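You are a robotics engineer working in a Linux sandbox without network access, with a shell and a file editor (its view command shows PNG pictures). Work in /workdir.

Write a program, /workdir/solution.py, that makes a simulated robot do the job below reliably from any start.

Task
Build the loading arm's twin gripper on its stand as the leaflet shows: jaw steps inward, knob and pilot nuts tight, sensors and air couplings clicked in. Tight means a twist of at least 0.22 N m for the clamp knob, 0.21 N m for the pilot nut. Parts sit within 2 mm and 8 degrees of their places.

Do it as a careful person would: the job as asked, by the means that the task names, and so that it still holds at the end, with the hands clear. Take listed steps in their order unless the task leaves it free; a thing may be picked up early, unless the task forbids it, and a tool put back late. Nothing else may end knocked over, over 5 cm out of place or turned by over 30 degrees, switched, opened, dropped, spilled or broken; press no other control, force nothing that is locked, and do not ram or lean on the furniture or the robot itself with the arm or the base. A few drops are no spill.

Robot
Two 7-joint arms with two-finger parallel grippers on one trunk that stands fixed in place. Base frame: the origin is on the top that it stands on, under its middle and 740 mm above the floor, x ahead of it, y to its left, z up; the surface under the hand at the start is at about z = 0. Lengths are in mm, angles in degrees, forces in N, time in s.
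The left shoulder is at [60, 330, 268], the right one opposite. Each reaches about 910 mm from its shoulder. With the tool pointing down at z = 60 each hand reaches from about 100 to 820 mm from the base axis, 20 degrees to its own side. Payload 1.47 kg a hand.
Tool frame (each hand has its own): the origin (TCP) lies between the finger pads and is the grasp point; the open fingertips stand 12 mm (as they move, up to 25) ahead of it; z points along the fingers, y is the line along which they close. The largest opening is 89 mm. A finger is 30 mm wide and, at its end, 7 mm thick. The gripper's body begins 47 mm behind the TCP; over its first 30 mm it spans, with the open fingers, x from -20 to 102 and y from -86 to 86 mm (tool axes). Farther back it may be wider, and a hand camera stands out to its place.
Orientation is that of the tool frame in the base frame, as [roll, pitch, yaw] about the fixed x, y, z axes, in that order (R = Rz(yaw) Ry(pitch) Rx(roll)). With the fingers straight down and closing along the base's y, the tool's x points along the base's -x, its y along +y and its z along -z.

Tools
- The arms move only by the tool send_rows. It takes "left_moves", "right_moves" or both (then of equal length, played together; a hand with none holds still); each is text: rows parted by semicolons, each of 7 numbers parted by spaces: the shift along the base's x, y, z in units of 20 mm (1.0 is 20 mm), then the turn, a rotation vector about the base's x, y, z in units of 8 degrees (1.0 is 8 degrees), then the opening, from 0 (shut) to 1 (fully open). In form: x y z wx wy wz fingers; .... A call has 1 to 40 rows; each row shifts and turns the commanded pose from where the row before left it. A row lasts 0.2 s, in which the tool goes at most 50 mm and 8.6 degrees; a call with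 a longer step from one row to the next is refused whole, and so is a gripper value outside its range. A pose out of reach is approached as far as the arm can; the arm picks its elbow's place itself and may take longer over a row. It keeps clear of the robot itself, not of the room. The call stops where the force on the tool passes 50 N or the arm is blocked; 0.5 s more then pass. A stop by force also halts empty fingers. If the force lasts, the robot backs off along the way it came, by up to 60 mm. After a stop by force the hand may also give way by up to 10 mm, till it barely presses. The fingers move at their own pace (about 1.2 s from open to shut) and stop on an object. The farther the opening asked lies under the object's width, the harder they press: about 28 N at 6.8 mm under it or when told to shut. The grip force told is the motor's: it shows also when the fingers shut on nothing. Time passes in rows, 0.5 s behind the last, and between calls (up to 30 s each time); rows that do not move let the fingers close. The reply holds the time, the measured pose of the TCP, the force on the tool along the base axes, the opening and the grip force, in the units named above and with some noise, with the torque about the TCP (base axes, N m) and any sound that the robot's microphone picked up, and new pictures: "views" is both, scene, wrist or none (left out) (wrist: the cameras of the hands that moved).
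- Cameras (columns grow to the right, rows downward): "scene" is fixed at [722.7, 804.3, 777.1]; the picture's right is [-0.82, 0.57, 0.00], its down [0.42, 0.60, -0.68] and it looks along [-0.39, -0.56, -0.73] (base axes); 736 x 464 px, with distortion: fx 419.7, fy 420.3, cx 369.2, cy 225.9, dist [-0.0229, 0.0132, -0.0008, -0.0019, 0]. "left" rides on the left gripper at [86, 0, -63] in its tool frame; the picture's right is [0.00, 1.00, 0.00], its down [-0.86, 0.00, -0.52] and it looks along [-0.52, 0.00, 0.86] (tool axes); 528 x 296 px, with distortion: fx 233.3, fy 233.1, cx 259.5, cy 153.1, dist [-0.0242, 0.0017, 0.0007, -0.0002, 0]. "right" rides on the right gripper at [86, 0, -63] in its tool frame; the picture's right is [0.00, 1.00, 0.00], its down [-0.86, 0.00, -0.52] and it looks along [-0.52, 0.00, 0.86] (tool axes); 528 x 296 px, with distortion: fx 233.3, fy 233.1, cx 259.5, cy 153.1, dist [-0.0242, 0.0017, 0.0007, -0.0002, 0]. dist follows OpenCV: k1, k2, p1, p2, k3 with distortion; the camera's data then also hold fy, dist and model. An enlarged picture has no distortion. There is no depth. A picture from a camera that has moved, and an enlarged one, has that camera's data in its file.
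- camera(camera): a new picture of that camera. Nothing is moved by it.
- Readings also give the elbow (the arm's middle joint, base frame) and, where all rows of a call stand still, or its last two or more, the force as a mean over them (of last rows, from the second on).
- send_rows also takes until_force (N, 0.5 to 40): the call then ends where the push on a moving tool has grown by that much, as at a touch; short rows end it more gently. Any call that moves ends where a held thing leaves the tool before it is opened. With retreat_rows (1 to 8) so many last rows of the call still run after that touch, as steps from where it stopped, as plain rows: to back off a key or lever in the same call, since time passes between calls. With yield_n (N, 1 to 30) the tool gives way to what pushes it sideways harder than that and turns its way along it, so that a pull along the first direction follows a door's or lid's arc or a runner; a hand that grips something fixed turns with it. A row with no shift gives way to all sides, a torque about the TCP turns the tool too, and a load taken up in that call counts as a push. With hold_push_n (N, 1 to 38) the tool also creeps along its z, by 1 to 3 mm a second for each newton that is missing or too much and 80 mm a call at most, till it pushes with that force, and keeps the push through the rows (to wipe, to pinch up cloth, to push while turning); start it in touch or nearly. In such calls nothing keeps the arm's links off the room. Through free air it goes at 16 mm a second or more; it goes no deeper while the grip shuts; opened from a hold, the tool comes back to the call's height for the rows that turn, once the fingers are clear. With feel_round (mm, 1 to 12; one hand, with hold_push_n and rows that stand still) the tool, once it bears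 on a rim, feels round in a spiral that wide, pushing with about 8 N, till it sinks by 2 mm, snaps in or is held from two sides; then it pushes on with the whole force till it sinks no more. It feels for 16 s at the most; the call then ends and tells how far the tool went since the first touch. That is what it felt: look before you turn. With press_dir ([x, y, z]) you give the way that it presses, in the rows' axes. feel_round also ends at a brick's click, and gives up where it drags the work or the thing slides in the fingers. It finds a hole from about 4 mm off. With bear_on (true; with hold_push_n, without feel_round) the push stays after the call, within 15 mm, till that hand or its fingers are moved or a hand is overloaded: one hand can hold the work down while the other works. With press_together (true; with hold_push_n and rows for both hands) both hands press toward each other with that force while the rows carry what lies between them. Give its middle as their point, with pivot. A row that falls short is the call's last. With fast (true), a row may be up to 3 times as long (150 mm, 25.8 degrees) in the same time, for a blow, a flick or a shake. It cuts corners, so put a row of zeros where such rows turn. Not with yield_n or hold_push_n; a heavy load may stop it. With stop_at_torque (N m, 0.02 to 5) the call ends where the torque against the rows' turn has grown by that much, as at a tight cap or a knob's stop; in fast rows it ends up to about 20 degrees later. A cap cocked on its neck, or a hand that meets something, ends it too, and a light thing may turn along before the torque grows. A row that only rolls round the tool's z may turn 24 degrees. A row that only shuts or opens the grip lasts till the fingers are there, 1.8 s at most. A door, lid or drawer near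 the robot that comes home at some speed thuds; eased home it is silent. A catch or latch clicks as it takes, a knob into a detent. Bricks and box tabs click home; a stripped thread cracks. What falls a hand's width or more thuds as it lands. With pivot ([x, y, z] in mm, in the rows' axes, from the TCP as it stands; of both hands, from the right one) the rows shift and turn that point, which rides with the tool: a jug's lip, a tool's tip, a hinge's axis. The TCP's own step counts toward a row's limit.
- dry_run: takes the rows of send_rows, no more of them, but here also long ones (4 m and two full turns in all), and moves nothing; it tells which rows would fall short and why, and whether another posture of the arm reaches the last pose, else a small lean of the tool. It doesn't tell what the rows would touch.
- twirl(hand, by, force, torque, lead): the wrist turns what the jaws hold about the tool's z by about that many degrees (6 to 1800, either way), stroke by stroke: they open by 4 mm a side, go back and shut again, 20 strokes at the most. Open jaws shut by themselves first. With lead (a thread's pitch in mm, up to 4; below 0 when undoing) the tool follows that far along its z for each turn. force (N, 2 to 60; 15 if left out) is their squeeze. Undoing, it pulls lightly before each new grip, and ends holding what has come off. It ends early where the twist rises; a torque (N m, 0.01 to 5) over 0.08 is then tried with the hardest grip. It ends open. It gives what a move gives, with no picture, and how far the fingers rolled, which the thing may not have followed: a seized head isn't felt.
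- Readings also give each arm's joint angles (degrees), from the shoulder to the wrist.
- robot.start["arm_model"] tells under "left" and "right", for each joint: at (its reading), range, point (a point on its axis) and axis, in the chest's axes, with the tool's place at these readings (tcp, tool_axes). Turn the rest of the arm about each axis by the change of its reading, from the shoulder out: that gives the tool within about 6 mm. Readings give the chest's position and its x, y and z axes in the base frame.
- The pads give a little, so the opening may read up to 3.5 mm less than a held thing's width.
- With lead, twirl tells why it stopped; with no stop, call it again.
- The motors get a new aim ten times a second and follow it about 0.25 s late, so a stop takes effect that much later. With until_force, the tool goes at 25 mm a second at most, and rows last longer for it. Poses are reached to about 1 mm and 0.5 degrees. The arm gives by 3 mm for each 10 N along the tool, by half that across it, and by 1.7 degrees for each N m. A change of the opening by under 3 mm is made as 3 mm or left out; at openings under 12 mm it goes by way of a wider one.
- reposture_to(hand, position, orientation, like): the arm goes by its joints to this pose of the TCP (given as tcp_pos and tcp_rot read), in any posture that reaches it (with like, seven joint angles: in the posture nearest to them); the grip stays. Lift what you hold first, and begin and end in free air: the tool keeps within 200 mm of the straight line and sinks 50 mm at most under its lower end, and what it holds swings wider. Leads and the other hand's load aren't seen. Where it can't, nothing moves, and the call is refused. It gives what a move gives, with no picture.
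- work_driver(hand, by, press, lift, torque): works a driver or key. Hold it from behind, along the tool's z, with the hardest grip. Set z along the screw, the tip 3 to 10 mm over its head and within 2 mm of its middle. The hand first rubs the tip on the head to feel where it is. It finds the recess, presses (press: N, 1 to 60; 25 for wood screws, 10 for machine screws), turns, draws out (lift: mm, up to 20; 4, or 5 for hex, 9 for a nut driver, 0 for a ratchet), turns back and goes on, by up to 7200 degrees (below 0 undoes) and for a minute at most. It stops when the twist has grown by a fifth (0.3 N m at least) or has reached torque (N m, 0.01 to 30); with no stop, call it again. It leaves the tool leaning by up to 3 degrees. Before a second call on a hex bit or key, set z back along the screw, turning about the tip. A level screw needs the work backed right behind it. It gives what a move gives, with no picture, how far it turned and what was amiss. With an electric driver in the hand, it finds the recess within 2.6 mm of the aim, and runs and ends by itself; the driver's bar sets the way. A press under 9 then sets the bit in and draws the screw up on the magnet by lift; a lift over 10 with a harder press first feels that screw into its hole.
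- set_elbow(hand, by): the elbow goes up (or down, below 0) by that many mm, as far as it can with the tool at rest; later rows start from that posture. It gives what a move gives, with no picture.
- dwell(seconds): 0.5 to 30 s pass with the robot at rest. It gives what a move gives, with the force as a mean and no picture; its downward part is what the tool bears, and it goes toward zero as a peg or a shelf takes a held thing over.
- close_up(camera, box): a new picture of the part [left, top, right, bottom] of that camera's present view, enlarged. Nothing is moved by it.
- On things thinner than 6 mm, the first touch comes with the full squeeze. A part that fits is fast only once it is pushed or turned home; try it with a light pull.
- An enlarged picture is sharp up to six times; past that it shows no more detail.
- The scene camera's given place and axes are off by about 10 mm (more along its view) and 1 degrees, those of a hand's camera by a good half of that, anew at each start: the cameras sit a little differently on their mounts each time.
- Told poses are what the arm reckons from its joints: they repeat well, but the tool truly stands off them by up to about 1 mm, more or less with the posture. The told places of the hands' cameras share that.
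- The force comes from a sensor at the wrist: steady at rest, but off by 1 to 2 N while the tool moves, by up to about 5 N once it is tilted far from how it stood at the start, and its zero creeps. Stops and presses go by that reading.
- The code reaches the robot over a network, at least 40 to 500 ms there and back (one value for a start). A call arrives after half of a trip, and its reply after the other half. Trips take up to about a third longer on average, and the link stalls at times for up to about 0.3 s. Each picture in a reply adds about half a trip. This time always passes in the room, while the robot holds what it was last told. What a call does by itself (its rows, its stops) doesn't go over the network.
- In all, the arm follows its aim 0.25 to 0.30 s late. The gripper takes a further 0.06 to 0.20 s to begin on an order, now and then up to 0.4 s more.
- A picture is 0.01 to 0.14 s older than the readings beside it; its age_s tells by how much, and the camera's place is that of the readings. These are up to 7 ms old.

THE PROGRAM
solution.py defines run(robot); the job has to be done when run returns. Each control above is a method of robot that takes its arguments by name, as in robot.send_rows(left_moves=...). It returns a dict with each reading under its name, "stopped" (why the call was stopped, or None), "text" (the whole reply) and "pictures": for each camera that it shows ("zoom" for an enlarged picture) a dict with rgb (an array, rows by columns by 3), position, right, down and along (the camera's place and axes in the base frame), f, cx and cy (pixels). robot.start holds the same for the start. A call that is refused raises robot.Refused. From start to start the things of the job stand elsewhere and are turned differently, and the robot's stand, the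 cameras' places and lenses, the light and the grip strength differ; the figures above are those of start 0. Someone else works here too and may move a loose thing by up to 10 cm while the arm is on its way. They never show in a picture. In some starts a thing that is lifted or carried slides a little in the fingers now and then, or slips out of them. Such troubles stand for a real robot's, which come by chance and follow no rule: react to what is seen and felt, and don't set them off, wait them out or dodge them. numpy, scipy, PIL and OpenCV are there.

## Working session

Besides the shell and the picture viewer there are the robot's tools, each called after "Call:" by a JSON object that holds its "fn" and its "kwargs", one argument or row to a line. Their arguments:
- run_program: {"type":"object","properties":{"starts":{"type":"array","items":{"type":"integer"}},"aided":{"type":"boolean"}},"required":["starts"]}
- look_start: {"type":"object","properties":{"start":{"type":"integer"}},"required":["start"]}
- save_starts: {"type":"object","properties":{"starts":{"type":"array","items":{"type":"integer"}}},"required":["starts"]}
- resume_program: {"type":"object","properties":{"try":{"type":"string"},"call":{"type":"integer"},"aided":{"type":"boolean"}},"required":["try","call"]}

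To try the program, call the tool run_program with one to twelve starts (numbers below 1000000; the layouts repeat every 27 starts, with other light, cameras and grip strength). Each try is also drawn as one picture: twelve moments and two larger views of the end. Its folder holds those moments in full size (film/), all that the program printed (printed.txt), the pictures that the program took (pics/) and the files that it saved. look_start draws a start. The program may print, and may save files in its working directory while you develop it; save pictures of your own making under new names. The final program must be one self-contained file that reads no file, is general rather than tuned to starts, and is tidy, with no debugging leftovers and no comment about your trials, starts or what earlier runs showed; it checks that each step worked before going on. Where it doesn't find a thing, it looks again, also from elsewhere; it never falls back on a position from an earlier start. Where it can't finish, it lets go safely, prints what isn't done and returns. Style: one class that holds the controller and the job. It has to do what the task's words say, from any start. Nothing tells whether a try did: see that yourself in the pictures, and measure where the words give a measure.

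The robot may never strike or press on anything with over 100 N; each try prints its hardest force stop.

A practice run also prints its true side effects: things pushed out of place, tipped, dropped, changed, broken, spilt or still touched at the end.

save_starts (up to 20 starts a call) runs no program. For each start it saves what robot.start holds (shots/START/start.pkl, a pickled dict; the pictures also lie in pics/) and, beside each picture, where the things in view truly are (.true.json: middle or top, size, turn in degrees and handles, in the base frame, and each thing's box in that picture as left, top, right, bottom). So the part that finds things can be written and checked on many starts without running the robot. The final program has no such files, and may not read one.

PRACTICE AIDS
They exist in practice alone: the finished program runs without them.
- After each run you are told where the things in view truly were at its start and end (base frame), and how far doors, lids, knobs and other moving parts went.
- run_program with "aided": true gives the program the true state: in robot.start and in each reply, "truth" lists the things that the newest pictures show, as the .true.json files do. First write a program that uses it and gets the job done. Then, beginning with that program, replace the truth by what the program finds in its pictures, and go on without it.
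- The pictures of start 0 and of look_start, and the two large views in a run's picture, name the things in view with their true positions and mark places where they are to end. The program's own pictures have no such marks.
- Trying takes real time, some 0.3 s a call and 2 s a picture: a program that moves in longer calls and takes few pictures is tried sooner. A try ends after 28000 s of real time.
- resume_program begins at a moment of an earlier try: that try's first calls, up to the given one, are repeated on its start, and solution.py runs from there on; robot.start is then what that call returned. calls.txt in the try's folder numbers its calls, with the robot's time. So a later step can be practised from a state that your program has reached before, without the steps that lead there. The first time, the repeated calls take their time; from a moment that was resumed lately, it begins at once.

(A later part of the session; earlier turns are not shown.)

```bash
cd /workdir && sed -n 1,400p src/m_controller.py
```

```text
# ---------------------------------------------------------------- the controller and the job

BIG_THINGS = {'bar': 'blue', 'rack': 'white', 'rest': 'wood'}
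TWIST = 0.3                 # N m, with a margin over what counts as tight
THREAD_TOP = 11.8           # how far over its seat a nut or knob is let go, just clear of its thread
LEAD = 1.5                  # mm a turn
FEWEST_TURNS = 3.5          # a thread that is tight sooner is crossed
CLEAR_FIT = 0.55            # the share of a model's edges that leaves no doubt about a part
ARM_GIVE = 0.15             # mm for each newton across the tool


class Setback(Exception):
    """A step did not go as planned."""


class GripperBuilder:
    """Drives the two arms and builds the twin gripper."""

    def __init__(self, robot):
        self.robot = robot
        self.readings = dict(robot.start)
        self.start_pictures = robot.start['pictures']
        self.aim = {hand: self.tool(hand) for hand in HANDS}    # the commanded poses
        self.arrivals = dict.fromkeys(HANDS, 1)                 # how many readings each aim rests on
        self.opening = dict.fromkeys(HANDS, FULL_OPENING)
        self.mounts = {}                                        # the cameras' measured places on the tools
        self.bench = self.stand = self.leaflet = None
        self.main, self.side = HANDS                            # the assembling and the helping hand
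        self.hand = self.main                                   # the hand that is at work
        self.things = []                                        # what lies on the bench
        self.built = []                                         # the steps that are done
        self.held = None
        self.slipped_at = None                                  # where a part has just left the fingers
        self.lost = []                                          # places round which something has to be sought
        self.searches = []                                      # the searches of the bench that a step has left
        self.shunned = []                                       # hands and tool poses that have failed
        self.random = np.random.default_rng(0)

    # ------------------------------------------------------------ moving

    def call(self, control, **arguments):
        try:
            reply = getattr(self.robot, control)(**arguments)
        except self.robot.Refused as refusal:
            raise Setback(f'{control} was refused: {refusal}') from refusal
        self.readings.update(reply)
        return reply

    def tool(self, hand=None):
        hand = hand or self.hand
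        return frame(*self.readings[f'{hand}_tcp_pos'], *self.readings[f'{hand}_tcp_rot'])

    def width(self):
        return self.readings[f'{self.hand}_width']

    def force(self):
        return np.array(self.readings[f'{self.hand}_contact_force'])

    def joints(self):
        return self.readings[f'{self.hand}_joint angles']

    def reset_aim(self):
        self.aim[self.hand], self.arrivals[self.hand] = self.tool(), 0

    def follow(self, poses, opening=None, **options):
        """Takes the tool through poses that lie a row apart; tells whether it got to the last."""
        hand = self.hand
        if opening is not None:
            self.opening[hand] = opening
        for first in range(0, len(poses), 40):
            batch = poses[first:first + 40]
            moves = {f'{hand}_moves': rows(self.aim[hand], batch, self.opening[hand])}
            stopped = self.call('send_rows', views='none', **moves, **options)['stopped']
            shift, angle = gap(self.tool(), batch[-1])
            arrived = not stopped and shift < 5 and angle < 3
            if arrived and not options:
                self.arrivals[hand] += 1
                self.aim[hand] = blend(batch[-1], self.tool(), 1 / min(self.arrivals[hand], 4))
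            elif arrived and 'hold_push_n' not in options:
                self.aim[hand] = batch[-1]
            else:
                self.reset_aim()
            self.check_hold()
            if not arrived:
                return False
        return True

    def go(self, goal, stride=40.0, **options):
        return self.follow(line(self.aim[self.hand], goal, stride), **options)

    def rise(self, height):
        """Lifts the tool straight up, gently at first."""
        start = self.aim[self.hand]
        return self.follow([raised(start, min(height, h)) for h in (4, 12, *np.arange(28, height + 16, 16))])

    def set_fingers(self, opening):
        self.follow([self.aim[self.hand]], opening)

    def check_hold(self):
        if self.held and self.width() < max(self.held['width'] - 5, self.held['width'] / 2):
            self.lose(self.held['kind'], 'slipped out of the fingers')

    def lose(self, kind, how):
        self.held, self.slipped_at = None, self.tool()[:3, 3]
        self.lost.append(self.slipped_at)
        raise Setback(f'the {kind} {how}')

    def assembly(self):
        """The solids of the stand and of what is built on it, in the stand's frame."""
        return MODELS['stand'] + [dict(solid, pose=seat @ solid['pose'])
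                                  for kind, seat in self.built for solid in MODELS[kind]]

    def fixtures(self):
        """Bounding shapes of the robot's trunk, the leaflet, the wall and the stand with all on it."""
        return np.vstack([bounds(TRUNK + arm_base('left') + arm_base('right'), frame()), bounds(WALL, self.bench),
                          bounds(EASEL, self.leaflet), bounds(self.assembly() + BOLTS, self.stand)])

    def obstacles(self, hand, but=None):
        """Bounding shapes of all that a hand and its arm must keep clear of."""
        idle = other(hand)
        tool, elbow = self.tool(idle), np.array(self.readings[f'{idle}_elbow'])
        if idle == self.hand and self.mounts:
            tool = self.resting_poses(idle)[0]
            elbow = posture(idle, tool)[1]
        balls = np.array([(0, 0, -40, 90), (80, 0, -80, 45), (0, 0, -140, 70), (0, 0, -230, 65)], float)
        balls[:, :3] = place(tool, balls[:, :3])
        found = posture(idle, tool)
        balls = np.vstack([balls, arm_balls(idle, elbow, found[2] if found else balls[-1, :3])])
        arm = [post(r, z - r, z + r, 'white', x, y) for x, y, z, r in balls]
        arm.append(post(116, 205, 345, 'white', *SHOULDERS[idle][:2]))
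        return np.vstack([bounds(TRUNK + arm, frame()), KEEP_OUT[idle], bounds(WALL, self.bench),
                          bounds(EASEL, self.leaflet), bounds(self.assembly(), self.stand)]
                         + [thing['boxes'] for thing in self.things if thing is not but])

    def load_balls(self, points, opening):
        """The hand and points of the held part, as balls in the tool's frame."""
        load = place(self.held['pose'], points) if self.held else np.zeros((0, 3))
        return np.vstack([hand_balls(round(opening)), np.c_[load, np.zeros(len(load))]])

    def meets_itself(self, poses, opening):
        """Whether the robot would stop on a way to keep clear of its own body."""
        moves = rows(self.aim[self.hand], poses[::-(len(poses) // 40 + 1)][::-1], min(opening, FULL_OPENING))
        return 'would meet' in self.call('dry_run', **{f'{self.hand}_moves': moves})['text']

    def travel(self, goals, opening=None, onward=()):
        """Takes the hand by a free way to the first goal that it can get to and go on from; tells whether it did."""
        hand, start = self.hand, self.aim[self.hand]
        bar_known = self.built or self.known('bar') or self.held
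        unseen = bounds([block(-2000, 2000, -2000, 2000, -50, 47 if bar_known else 110, 'white')], frame())
        boxes = np.vstack([self.obstacles(hand), unseen])

        def fingers_can_move(pose):
            return (opening is None or abs(opening - self.width()) < 3
                    or clearance(hand, pose, swept_balls(self.width(), opening), boxes) > 3)

        early = fingers_can_move(start)
        on_the_way = opening if opening and early else self.width()
        balls = self.load_balls(self.held and part_points(self.held['kind']), on_the_way)
        for goal in (goal for goal in goals if early or fingers_can_move(goal)):
            ways = itertools.islice(routes(hand, self.aim[hand], self.joints()[6], goal, balls, boxes), 0, 12, 4)
            poses = next((way for way in ways if not self.meets_itself([*way, *onward], on_the_way)), None)
            if poses:
                if early and not all(map(fingers_can_move, poses[:9])):
                    self.set_fingers(opening)
                if self.take_way(poses, opening if early else None):
                    if not early:
                        self.set_fingers(opening)
                    return True
        return False

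    def take_way(self, poses, opening):
        """Follows a long way, at half the pace with a load, and keeps the elbow up where the arm's model has it."""
        for piece in np.array_split(poses, len(poses) // 18 + 1):
            if self.held:
                piece = [pose for a, b in zip([self.aim[self.hand], *piece], piece) for pose in (blend(a, b, 0.5), b)]
            self.arrivals[self.hand] = 0
            arrived = self.follow(list(piece), opening)
            if abs(self.joints()[2]) > 25:
                self.call('set_elbow', hand=self.hand, by=250)
                self.reset_aim()
            if not arrived:
                return False
        return True

    def unwind(self, height, lean):
        """Turns the hand's camera away from its own arm, which leaves the wrist free both ways."""
        bearing, radius = arm_terms(self.hand, self.tool(), 0)[:2]
        goal = arm_pose(self.hand, [bearing, np.clip(radius, 260 + 3 * lean, 450), height, 0, -lean, 0])
        angles = Rotation.from_matrix(goal[:3, :3]).as_euler('xyz', degrees=True)
        self.call('reposture_to', hand=self.hand, position=goal[:3, 3].tolist(), orientation=angles.tolist(),
                  like=posture(self.hand, goal)[0].tolist())
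        self.reset_aim()

    def resting_poses(self, hand):
        """Poses that fold an arm up high; first those away from the other arm, the stand and the wall."""
        def merit(pose):
            wall = min(420 - place(inverse(self.bench), pose[:3, 3])[1], 130)
            return 10 * wall + gap(pose, self.bench)[0] + np.linalg.norm(pose[:3, 3] - SHOULDERS[other(hand)])

        return sorted((arm_pose(hand, [bearing, 380, 740, 0, -70, 0]) for bearing in range(-90, 91, 15)),
                      key=merit, reverse=True)

    def park(self):
        if not self.travel(self.resting_poses(self.hand)):
            raise Setback(f'the {self.hand} arm finds no way to rest')

    def use(self, hand):
        """Gets the other arm out of the way and a hand ready to work."""
        if hand != self.hand:
            self.park()
            self.hand = hand
        if hand not in self.mounts:
            self.calibrate()

    # ------------------------------------------------------------ looking

    def look(self, point=None, zoom=1.0, middle=None):
        """An enlarged picture from the hand's camera, about a point or a pixel."""
        wide, mount = self.start_pictures[self.hand], self.mounts.get(self.hand, CAMERA_MOUNT)
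        size = np.array(wide['rgb'].shape[1::-1], float)
        if point is not None:
            local = place(inverse(self.tool() @ mount), point)
            middle = [wide['cx'], wide['cy']] + wide['f'] * local[:2] / max(local[2], 1)
        corner = np.clip((size / 2 if middle is None else middle) - size / zoom / 2, 0, size - size / zoom)
        box = np.r_[corner, corner + size / zoom].tolist()
        picture = self.call('close_up', camera=self.hand, box=box)['pictures']['zoom']
        tool, opening = self.tool(), self.width()
        fingers = bounds(finger_solids(opening) + knuckle_solids(opening), tool)
        return dict(view_of(picture, tool @ mount, fingers), tool=tool, opening=opening)

    def find_stand(self):
        """Finds the stand roughly, shifting the arms till it shows; the leaflet stands on its far side."""
        pictures = [self.start_pictures[camera] for camera in ('scene', *HANDS)]
        for height, lean, least in ((345, 0, 0.7), (460, 25, 0.7), (520, 40, 0.7), (400, 10, 0.55), (345, 0, 0.3)):
            for self.hand in HANDS:
                self.unwind(height, lean)
            for view in (view_of(picture, camera_pose(picture), NOTHING) for picture in pictures):
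                for pose in rough_poses([view], 'stand', 'green', least=least):
                    self.stand = self.bench = pose
                    self.leaflet = pose @ frame(y=190)
                    self.main, self.side = sorted(HANDS, key=lambda hand: place(inverse(pose), SHOULDERS[hand])[1])
                    self.hand = self.side
                    return
            pictures = [self.call('camera', camera=camera)['pictures'][camera] for camera in ('scene', *HANDS)]
        raise Setback('the stand is not in sight')

    def calibrate(self):
        """Measures the camera's place on the hand, and the stand's, from views of the fingers and the stand."""
        outward = heading(self.stand[:3, 3] - SHOULDERS[self.hand])
        fingers, sights = [], []
        for along, yaw, lean in ((0, 0, 15), (-60, -70, 0), (60, -135, -10), (60, 70, 25), (-60, 135, 5)):
            point = place(self.stand, [along, 0, 20])
            if self.travel([vantage(point, outward + yaw * less, lean + more, distance) for less, more, distance
                            in ((1, 0, 230), (1, -lean, 240), (0.8, -lean, 260), (0.5, 20, 260))], FULL_OPENING):
                fingers.append(self.look(zoom=1.7, middle=(260, 235)))
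                sights.append(self.look())
        if not sights:
            raise Setback(f'the {self.hand} hand cannot get over the stand')
        mount = pose_of(np.median([rough_mount(view)[:3, 3] for view in fingers], axis=0), CAMERA_MOUNT[:3, :3])
        views = [dict(view, pose=view['tool'] @ mount) for view in sights]
        stand = big_thing(views, 'stand', lies_about('stand', self.stand), 45)
        if not stand:
            raise Setback('the stand does not look as expected')
        mount, stand, share = calibrated(mount, fingers, sights, stand['pose'])
        if share < 0.3:
            raise Setback(f'the {self.hand} camera cannot be measured')
        self.mounts[self.hand] = mount
        if self.hand == self.main:
            self.stand = stand
            self.bench = min((stand, stand @ frame(yaw=180)), key=lambda pose: gap(pose, self.bench)[1])

    def find_leaflet(self):
        """Measures where the leaflet stands, which the arms must keep clear of."""
        middle, facing = place(self.bench, [0, 260, 110]), heading(self.bench[:, 1])
        for turned in (150, -150, 180, 120, -120, 90, -90):
            if self.travel([vantage(middle, facing + turned, lean, 400) for lean in (-20, -10, 0)], FULL_OPENING):
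                view = self.look()
                rough = leaflet_in(with_evidence(view, middle), self.bench)
                pose, share = fit_pose([view], LEAFLET, rough, [6, 6, 0, 0, 0, 2], [6, 4, 4, 3, 2, 2])
                if share > 0.36:
                    self.leaflet = pose
                    return
        raise Setback('the leaflet is not in sight')

    def on_bench(self, points):
        along, across, _ = place(inverse(self.bench), points).T
        return (along > -600) & (along < 720) & (across > -330) & (across < 440)

    def bench_points(self, spacing):
        """Points all over the free part of the bench."""
        points = place(self.bench, list(itertools.product(
            np.arange(-560, 681, spacing), np.arange(-300, 401, spacing), [10])))
        return points[(distances(self.fixtures(), points).min(0) > 15) & (points[:, 0] > -60)]

    def known(self, *kinds):
        return [thing for thing in self.things if thing['kind'] in kinds]

    def to_fit(self):
        """The kinds of the parts that are still to be fitted, in their order."""
        return [kind for kind, _ in STEPS[len(self.built):]]

    def short_of_parts(self, kind):
        return sum(thing['sure'] for thing in self.known(kind)) < self.to_fit().count(kind)

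    def forget(self, things):
        self.things = [thing for thing in self.things if not any(thing is gone for gone in things)]

    def blockers(self):
        return np.vstack([self.fixtures()] + [thing['boxes'] for thing in self.known(*BIG_THINGS)])

    def certainties(self):
        """Bounding shapes of all that is known for sure."""
        return np.vstack([self.fixtures()] + [thing['boxes'] for thing in self.things if thing['sure']])

    def take_in_big_things(self, views):
        for kind, colour in BIG_THINGS.items():
            if not self.known(kind) and not (kind == 'bar' and self.built):
                for pose in rough_poses(views, kind, colour, self.blockers()):
                    thing = (big_thing(views, kind, lies_about(kind, pose), 18, self.blockers())
                             or kind == 'bar' and big_thing(views, kind, leans_about(pose), 24, self.blockers()))
                    if thing:
                        self.things.append(thing)
                        break

    def take_in(self, view, shown=0.8):
        """Brings the list of loose parts up to date with a view, where it shows them as well as any before."""
        boxes, eye = self.blockers(), view['pose'][:3, 3]
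        stale = [thing for thing in self.known(*COUNTS) if shown_share(view, thing['kind'], thing['pose'], boxes) > shown
                 and np.linalg.norm(thing['pose'][:3, 3] - eye) < max(250, 1.1 * thing['range'])]
        self.forget(stale)
        fresh = [dict(thing, sure=not self.built and lies_as_usual(thing['kind'], thing['pose']))
                 for thing in parts_in(view, self.to_fit(), boxes, self.known(*COUNTS), self.on_bench)
                 if thing['shown'] > 0.75]
        self.things += fresh
        for old in stale:
            rivals = [thing for thing in fresh if overlaps(old, thing['boxes']) or overlaps(thing, old['boxes'])]
            if old['studied'] or not rivals:
                again = examined([view], old['kind'], slid(view, old['kind'], old['pose'], 5, True)[1], boxes)
                if convincing(again, expected=True) and all(1.35 * again['evidence'] > rival['evidence']
                                                            for rival in rivals):
                    self.forget(rivals)
                    self.things.append(dict(again, sure=old['sure'], studied=old['studied']))
                elif not rivals and old['studied'] and colour_match(view, old['kind'], old['pose']) > 0.2:
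                    self.things.append(old)
            for rival in rivals:
                if rival['kind'] == old['kind'] and (old['studied'] or abs(tilt(rival['pose']) - tilt(old['pose'])) < 10):
                    rival.update(sure=old['sure'] or rival['sure'], studied=old['studied'])
        for kind in COUNTS:
            if not self.short_of_parts(kind):
                self.forget([thing for thing in self.known(kind) if not thing['sure']])

    def probe(self, views, kind):
        """Notes unexplained patches of a missing part's colour, which may show it leaning or lying on something."""
        boxes = self.certainties()
        views = [without(with_evidence(view, boxes=boxes), kind, boxes, self.on_bench) for view in views]
        guesses = [part_round(views, kind, point, boxes) or thing_at(kind, frame(*point - MIDDLES[kind]))
                   for point in itertools.islice(strange_points(views, boxes), 6)]
        for guess in sorted(guesses, key=lambda thing: -thing['edges'])[:3]:
            if all(np.linalg.norm(middle_of(guess) - middle_of(thing)) > 30 for thing in self.known(kind)):
                self.things.append(guess)

    def search(self, points, farthest=560, stops=9):
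        """Looks over points of the bench from as few poses as will show them, and takes in what it sees."""
        hand, boxes = self.hand, self.obstacles(self.hand)
        ring = ((260, 280, 0, 0), (260, 280, 25, 0), (400, 280, 18, 0), (520, 260, 18, 0), (620, 260, 30, 0),
                (700, 280, 45, 0), (300, 260, 10, 90), (300, 260, 10, -90))
        poses = [arm_pose(hand, [bearing + self.random.uniform(-8, 8), radius, height, 0, -lean, roll])
                 for bearing in range(-140, 141, 20) for radius, height, lean, roll in ring]
        poses += [vantage(point, heading(point - SHOULDERS[hand]) + self.random.uniform(-130, 130),
                          self.random.uniform(-5, 20), self.random.uniform(0.6, 0.8) * farthest)
                  for point in self.random.choice(points, 60)]
        poses = [pose for pose in poses if clearance(hand, pose, hand_balls(FULL_OPENING), boxes) > 25]
        covers = np.array([in_sight(pose, points, farthest, boxes) for pose in poses]).reshape(-1, len(points))
        views = []
        while len(views) < 2 * stops and len(poses) and covers.sum(1).max() > len(points) / 120:
            best = np.argmax(covers.sum(1) / [1200 + gap(pose, self.aim[hand])[0] for pose in poses])
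            if self.travel([poses[best]], FULL_OPENING):
                covers &= ~covers[best]
                views += [self.look(zoom=1.5, middle=corner) for corner in ((0, 0), (1000, 0))]
            covers[best] = False
        self.take_in_big_things(views)
        for view in views:
            self.take_in(with_evidence(view, boxes=boxes))
        kind = self.to_fit()[0]
        if kind in COUNTS and sum(thing['sure'] or thing['edges'] > CLEAR_FIT
                                  for thing in self.known(kind)) < self.to_fit().count(kind):
            self.probe(views, kind)

    def search_round(self, point):
        """Searches the bench and the stand round a point."""
        points = np.array([(point[0] + x, point[1] + y, 10)
                           for x, y in itertools.product(range(-150, 151, 25), repeat=2) if np.hypot(x, y) <= 150])
        boxes = self.fixtures()
        for _ in range(10):
            points[distances(boxes, points).min(0) < 5, 2] += 10
        self.search(points[points[:, 2] < 110], 400, 3)

    def views_round(self, point):
        """Close views of a point from up to three sides, by the hand at work if it has room there."""
        for hand in (self.hand, other(self.hand), self.hand):
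```

```bash
cd /workdir && sed -n 401,720p src/m_controller.py
```

```text
            boxes = self.obstacles(hand)
            poses = [vantage(point, heading(point - SHOULDERS[hand]) + yaw, lean, distance) for yaw, lean, distance
                     in itertools.product(range(-150, 151, 30), (-15, 0, 20, 45), (175, 230, 310))]
            poses = [pose for pose in poses if clearance(hand, pose, hand_balls(FULL_OPENING), boxes) > 12]
            if len(poses) > 8:
                break
        self.use(hand)
        sights = np.array([(pose @ CAMERA_MOUNT)[:3, 3] - point for pose in poses]).reshape(-1, 3)
        outline, boxes, views = point + 9 * np.vstack([np.eye(3), -np.eye(2, 3)]), self.certainties(), []
        merit = np.array([-np.linalg.norm(sight) / 4 - 80 * hidden_by(boxes, outline, point + sight).mean()
                          for sight in sights])
        for _ in range(min(len(poses), 7)):
            best = np.argmax(merit - [gap(pose, self.aim[hand])[1] / 20 for pose in poses])
            if len(views) < 3 and self.travel([poses[best]], FULL_OPENING):
                views.append(self.look(point, np.linalg.norm(sights[best]) / 85))
                merit -= 60 * np.exp(-(np.linalg.norm(unit(sights) - unit(sights[best]), axis=1) / 0.5) ** 2)
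            merit[best] = -np.inf
        return views

    def study(self, thing):
        """Looks at a doubtful part from several sides, and puts in its place what is found there in any attitude."""
        kind, middle, boxes = thing['kind'], middle_of(thing), self.certainties()
        views = [without(with_evidence(view, middle, boxes), kind, boxes, self.on_bench)
                 for view in self.views_round(middle)]
        points = [middle] + [point for point in itertools.islice(strange_points(views, boxes), 3)
                             if 8 < np.linalg.norm(point - middle) < 60]
        fits = [fit for fit in (part_round(views, kind, point, boxes) for point in points) if fit]
        self.forget([thing])
        if fits or thing['edges'] > CLEAR_FIT:
            found = max(fits or [thing], key=lambda fit: fit['evidence'])
            self.forget([near for near in self.known(*COUNTS) if overlaps(near, found['boxes'])])
            self.things.append(dict(found, sure=True, studied=True))

    def inspect(self, thing):
        """Looks closely at a thing and its neighbours; returns it as it lies now, or None if that is in doubt."""
        kind, middle = thing['kind'], middle_of(thing)
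        view = self.look(middle, 1.0 if kind == 'bar' else 1.9)
        if kind == 'bar':
            self.forget([thing])
            self.things += filter(None, [big_thing([view], kind, [thing['pose']], 25, self.fixtures())])
        else:
            self.take_in(with_evidence(view, middle, self.blockers()), 0.6)
        thing['sure'] = thing['studied']
        near = [found for found in self.known(kind) if np.linalg.norm(middle_of(found) - middle) < 12]
        if not near:
            self.lost.append(middle)
        return next((found for found in near if found['sure']), None)

    # ------------------------------------------------------------ planning

    def bias(self, hand, eager=True):
        """A cost for a stance close to one that has failed and, if eager, for one far from where the hand is."""
        def cost(tool):
            shift, angle = gap(raised(tool, STANDOFF), self.aim[hand])
            likeness = [gap(tool, failed) for who, failed in self.shunned if who == hand]
            return (eager * (min(shift, 60) / 10 + shift / 100 + min(angle, 30) / 10)
                    + sum(8 + 25 * np.exp(-(turned / 40) ** 2) for away, turned in likeness if away < 40))
        return cost

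    def takes(self, hand, thing):
        return stances(hand, thing['kind'], thing['pose'], self.obstacles(hand, thing), STANDOFF, skew=35,
                       bias=self.bias(hand), slants=(0, 0.6, -0.6))

    def seatings(self, kind, seat):
        return stances(self.main, kind, self.stand @ seat, self.obstacles(self.main), ENTRY[kind] + HOVER,
                       SEAT_LEAN.get(kind, 1), 30 if kind == 'bar' else 8, self.bias(self.main, eager=False))

    def free_spots(self, hand, kind):
        """Clear places on the bench that both this hand and the main hand reach well, the best first."""
        points = self.bench_points(30)
        along, across, _ = place(inverse(self.bench), points).T
        room = distances(np.vstack([self.fixtures(), self.obstacles(hand), KEEP_OUT[hand]]), points).min(0)
        room -= np.abs(CORNERS[kind] - MIDDLES[kind]).max()
        away = {h: np.hypot(*(points - SHOULDERS[h])[:, :2].T) for h in HANDS}
        headroom = distances(self.fixtures(), points + 150 * UP).min(0)
        merit = np.minimum(room, 80) + np.minimum(headroom, 220) / 4 + np.minimum(across + 100, 0) / 4
        merit -= sum(np.maximum(np.abs(away[h] - 430) - 50, 0) for h in {hand, self.main}) / 4
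        merit[(room < 20) | (across < -220) | (np.abs(along) > 480)] = -np.inf
        spots = []
        while len(spots) < 5 and merit.max() > -np.inf:
            spots.append(points[merit.argmax()] * [1, 1, 0])
            merit[np.linalg.norm(points - spots[-1], axis=1) < 70] = -np.inf
        return spots

    def plan_move(self, hand, thing, seatings=None):
        """A plan to lay a thing down in the clear, from where it can get nearer to its seat if one is given; or None."""
        kind, takes, spots = thing['kind'], self.takes(hand, thing), self.free_spots(hand, thing['kind'])
        boxes, main_boxes = self.obstacles(hand, thing), self.obstacles(self.main, thing)
        tipped = upset(kind, thing['pose'])

        def onward(goal):
            there = stances(self.main, kind, goal, main_boxes, STANDOFF)
            if lies_as_usual(kind, goal):
                return cheapest(kind, there, seatings)
            if upset(kind, goal) < tipped - 20:
                return dict(cost=60 + upset(kind, goal) / 3)
            better = (plan for way in ways_to_lay(kind, upset(kind, goal) - 20)
                      for plan in moves(self.main, kind, there, way, spots[:3], main_boxes))
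            return next((dict(cost=60 + plan['cost']) for plan in better), None)

        for way in ways_to_lay(kind):
            found = itertools.islice(moves(hand, kind, takes, way, spots, boxes), 24)
            plans = (dict(plan, thing=thing, cost=plan['cost'] + further['cost']) for plan in found
                     for further in [onward(plan['goal']) if seatings else dict(cost=0)] if further)
            best = min(itertools.islice(plans, 8), key=lambda plan: plan['cost'], default=None)
            if best:
                return best
        return None

    def plan_for(self, things, seatings):
        """The best plan to take one of some like parts to its seat or, failing that, to a better place; or None."""
        plans = [dict(plan, hand=self.main, thing=thing, goal=None) for thing in things
                 for plan in [cheapest(thing['kind'], self.takes(self.main, thing), seatings)] if plan]
        for hand, thing in itertools.product((self.hand, other(self.hand)), things):
            if all(plan['cost'] > (90 if plan['goal'] is None else 200) for plan in plans):
                plan = self.plan_move(hand, thing, seatings)
                plans += [dict(plan, cost=plan['cost'] + 20)] if plan else []
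        return min(plans, key=lambda plan: plan['cost'], default=None)

    def plan_room(self, things):
        """A plan to move a neighbour away from a part that cannot be taken; or None."""
        nears = [near for thing in things for near in self.known(*COUNTS)
                 if near is not thing and distances(thing['boxes'], middle_of(near)[None]).min() < 65]
        return next(filter(None, (self.plan_move(hand, near) for near in nears
                                  for hand in (self.hand, other(self.hand)))), None)

    def plan_drag(self, things):
        """A plan to drag a part that cannot be taken into the open; or None."""
        return next((plan for thing in things for hand in (self.hand, other(self.hand))
                     for plan in drags(hand, thing, self.obstacles(hand, thing), self.bias(hand, eager=False))), None)

    def choose(self, kind, seat):
        """A plan for getting a part, first of all one that lies on the stand; while there is none, the hands search."""
        while True:
            doubtful = [thing for thing in self.known(kind) if not thing['sure']]
            if self.lost:
                self.search_round(self.lost.pop())
            elif doubtful and self.short_of_parts(kind):
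                self.study(max(doubtful, key=lambda thing: thing['edges']))
            else:
                self.forget(doubtful)
                things, seatings, stand = self.known(kind), self.seatings(kind, seat), bounds(self.assembly(), self.stand)
                strays = [thing for thing in things if distances(stand, place(thing['pose'], CORNERS[kind])).min() < 4]
                plan = (self.plan_for(strays, seatings) or self.plan_drag(strays) or self.plan_for(things, seatings)
                        or self.plan_room(things) or self.plan_drag(things))
                if plan:
                    return plan
                if not self.searches:
                    raise Setback(f'no {kind} is found that can be taken')
                hand, farthest = self.searches.pop(0)
                self.use(hand)
                self.search(self.bench_points(40), farthest)

    # ------------------------------------------------------------ handling

    def approach(self, plan):
        """Brings a hand over a part and suits the plan to how it is seen to lie; returns the plan, or None."""
        self.use(plan['hand'])
        for _ in range(3):
            take, boxes = plan['take'], self.obstacles(self.hand)
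            roomy = clearance(self.hand, take['over'], swept_balls(take['opening'], FULL_OPENING), boxes) > 6
            if not any(self.travel([take['over']], opening, [take['tool']])
                       for opening in [FULL_OPENING] * int(roomy) + [take['opening']]):
                self.travel(self.resting_poses(self.hand)[:3])
                break
            thing = self.inspect(plan['thing'])
            if not thing:
                return None
            takes = self.takes(self.hand, thing)[1](plan['grip'])
            if not takes:
                break
            plan = dict(plan, thing=thing, take=takes[0])
            if np.less(gap(takes[0]['over'], self.tool()), (15, 25)).all():
                return plan
        self.shunned.append((self.hand, plan['take']['tool']))
        return None

    def drag(self, plan):
        """Drags a part into the open under the shut fingertips, and leaves it to be looked for there."""
        take, thing = plan['take'], plan['thing']
        self.use(plan['hand'])
        self.shunned.append((self.hand, take['tool']))
        if self.travel([take['over']], take['opening'], [take['tool']]):
            self.go(blend(take['tool'], take['over'], 0.2), 5, until_force=3)
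            self.go(blend(take['tool'], take['over'], -0.1), 1.2, until_force=3)
            start = raised(self.aim[self.hand], -1.5)
            self.follow([start] + line(start, frame(*plan['shift']) @ start, 4), until_force=20)
            self.go(take['over'] @ inverse(take['tool']) @ self.aim[self.hand], 10, until_force=20)
            self.forget([thing])
            self.lost.append(middle_of(thing) + plan['shift'] / 2)

    def fetch(self, kind, seat):
        """Gets a part into the main hand, held so that it can go to its seat; returns the stances there."""
        for _ in range(10):
            plan = self.choose(kind, seat)
            plan = self.drag(plan) if 'shift' in plan else self.approach(plan)
            if plan:
                self.grasp(plan)
                self.lift_clear((plan['take']['over'] - plan['take']['tool'])[:2, 3] / STANDOFF)
                if plan['goal'] is None:
                    return plan['puts']
                self.put_down([dict(put, goal=plan['goal']) for put in plan['puts'][:4]])
        raise Setback(f'no {kind} can be got')

    def regain(self, kind, seat):
        """Takes hold again of a part that has slipped onto its own seat; returns the stance there, or None."""
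        point, self.slipped_at = self.slipped_at, None
        if point is None or self.hand != self.main or np.hypot(*(point - self.stand[:3] @ seat[:, 3])[:2]) > 90:
            return None
        seatings = self.seatings(kind, seat)
        plan = cheapest(kind, seatings, seatings)
        put = plan and plan['take']
        if not put or not self.travel([raised(put['over'], up) for up in (10, 40)], put['opening'], [put['tool']]):
            return None
        height = self.seen_height(kind, seat)
        if height is None:
            return None
        self.grasp(dict(plan, thing=thing_at(kind, self.stand @ raised(seat, height)), goal=None,
                        take=dict(put, tool=raised(put['tool'], height))))
        self.lost.clear()
        return put

    def grasp(self, plan):
        """Comes down round a part and shuts the fingers on it."""
        thing, tool = plan['thing'], plan['take']['tool']
        kind, grip = thing['kind'], grips(thing['kind'])[plan['grip']]
        over = blend(plan['take']['over'], tool, 0.13)
        self.follow(line(self.aim[self.hand], over) + [over] * 4, plan['take']['opening'])
        self.go(tool, 5, until_force=7)
        around = gap(self.tool(), tool)[0] < 2.5
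        if around:
            self.set_fingers(0)
        narrowest = grip['width'] if plan['goal'] is None else min(hold[2] for hold in HOLDS[kind])
        if not around or not narrowest - 4 < self.width() < grip['width'] + 2.5:
            self.shunned.append((self.hand, tool))
            self.lost.append(middle_of(thing))
            thing.update(sure=kind == 'bar', studied=False)
            self.set_fingers(plan['take']['opening'])
            self.go(over, 10, until_force=15)
            raise Setback(f'the fingers do not get round the {kind} as planned')
        self.forget([thing])
        missed = place(inverse(self.tool()), tool[:3, 3]) * [1, 0, 1]
        self.held = dict(kind=kind, grip=grip, width=self.width(), origin=thing['pose'],
                         pose=frame(*missed) @ inverse(grip['pose']))

    def lift_clear(self, slant):
        """Lifts the held part off its place, drawing it away from whatever stands close to it."""
        start, boxes = self.aim[self.hand], self.obstacles(self.hand)
        balls = self.load_balls(CORNERS[self.held['kind']], self.width())

        def way(shift):
            return [frame(*shift * min(height / 2 - 1, 1) + slant * height, height) @ start
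                    for height in (2, 3, 4, 10, 18, 28, 42, 56, 68)]

        def merit(shift):
            rooms = [clearance(self.hand, pose, balls, boxes) for pose in way(shift)[1:]]
            return np.clip(rooms, -2, 3).sum() - np.hypot(*shift) / 8

        shifts = [np.array(polar(length, angle)) for length in (4, 9, 16) for angle in range(0, 360, 45)]
        self.follow(way(max([np.zeros(2)] + shifts, key=merit)))

    def let_go(self, opening, height):
        self.held = None
        self.set_fingers(opening)
        self.rise(height)

    def put_down(self, puts=()):
        """Sets the held part on the bench by the first stance that can be got to; failing all, where it is."""
        for put in itertools.islice(itertools.chain(puts, self.ways_down()), 10):
            if self.travel([raised(put['over'], 6)], onward=[put['tool']]):
                self.go(raised(put['tool'], 14), 5, until_force=9)
                self.go(raised(put['tool'], -2), 1.2, until_force=4)
                self.things.append(dict(thing_at(self.held['kind'], put['goal']), sure=True))
                self.let_go(put['opening'], STANDOFF)
                return
        self.go(raised(self.aim[self.hand], 10 - self.tool()[2, 3]), 5, until_force=5)
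        kind = self.held['kind']
        self.let_go(self.width() + 8, STANDOFF)
        self.lose(kind, 'cannot be set down as planned')

    def ways_down(self):
        """Stances in which the held part, as it sits in the fingers, is put back or laid on the bench."""
        kind, origin, boxes = self.held['kind'], self.held['origin'], self.obstacles(self.hand)
        goals = [origin] if kind == 'bar' or lies_as_usual(kind, origin) and origin[2, 3] < 9.5 else []
        goals += [rested(kind, frame(0, 0, 0, *way, yaw)[:3, :3], spot) for way in RESTING[kind]
                  for spot in self.free_spots(self.hand, kind) for yaw in range(0, period(kind, *way), 30)]
        grip = dict(self.held['grip'], pose=inverse(self.held['pose']))
        for goal in goals:
            for put in stances(self.hand, kind, goal, boxes, STANDOFF, skew=30, choice=[grip])[1](0)[:2]:
                yield dict(put, goal=goal)

    def see_held(self, view):
        """Measures how the held part sits; returns by how much it has sunk and turned between the pads."""
        kind, pivot = self.held['kind'], frame(z=fingertip(self.width()) - 6)

        def fitted(start, spread):
            def shifted(change):
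                return pivot @ nudged(frame(), start + change) @ inverse(pivot) @ self.held['pose']

            sight = view, MODELS[kind], view['fingers'], lambda change: (view['tool'] @ shifted(change), view['pose'])
            change, shares = fit_edges([sight], spread + [2 if kind == 'body' else 0.05], [2.5, 2, 1.5, 1, 1, 0.7])
            return dict(pose=shifted(change), share=shares[0], slide=np.abs(start + change)[[2, 4]],
                        edges=level_edges(view, MODELS[kind], view['tool'] @ shifted(change), view['fingers']))

        kept = dict(fitted(np.zeros(6), [0.4, 0.2, 0.3, 0.05, 0.3]), slide=np.zeros(2))
        moved = max((fitted(np.array([0, 0, sunk, 0, turned, 0]), [0.15 + abs(turned) / 40, 0.2, 2, 0.05, 3])
                     for sunk in (0, 3.5, 7) for turned in (0, -4, 4, -8, 8, -16, 16, -24, 24, -32, 32)),
                    key=lambda fit: fit['edges'])
        best = moved if moved['edges'] > 1.6 * kept['edges'] + 3 else kept
        self.held['pose'] = best['pose']
        return best['slide'] if best['share'] > 0.27 else np.full(2, np.inf)

    def see_stand(self, view, blockers=NOTHING):
        """The stand's pose as one view shows it, free of the arm's error there."""
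        stand, share = fit_pose([view], self.assembly(), self.stand, [1.5, 1.5, 0.7, 0, 0, 0.15],
                                [2.5, 2, 1.5, 1, 1, 0.7], blockers)
        return stand if share > 0.2 and gap(stand, self.stand)[0] < 3 else self.stand

    def line_up(self, seat, puts):
        """Brings the held part to just over its seat; returns the stance in which it will be seated."""
```

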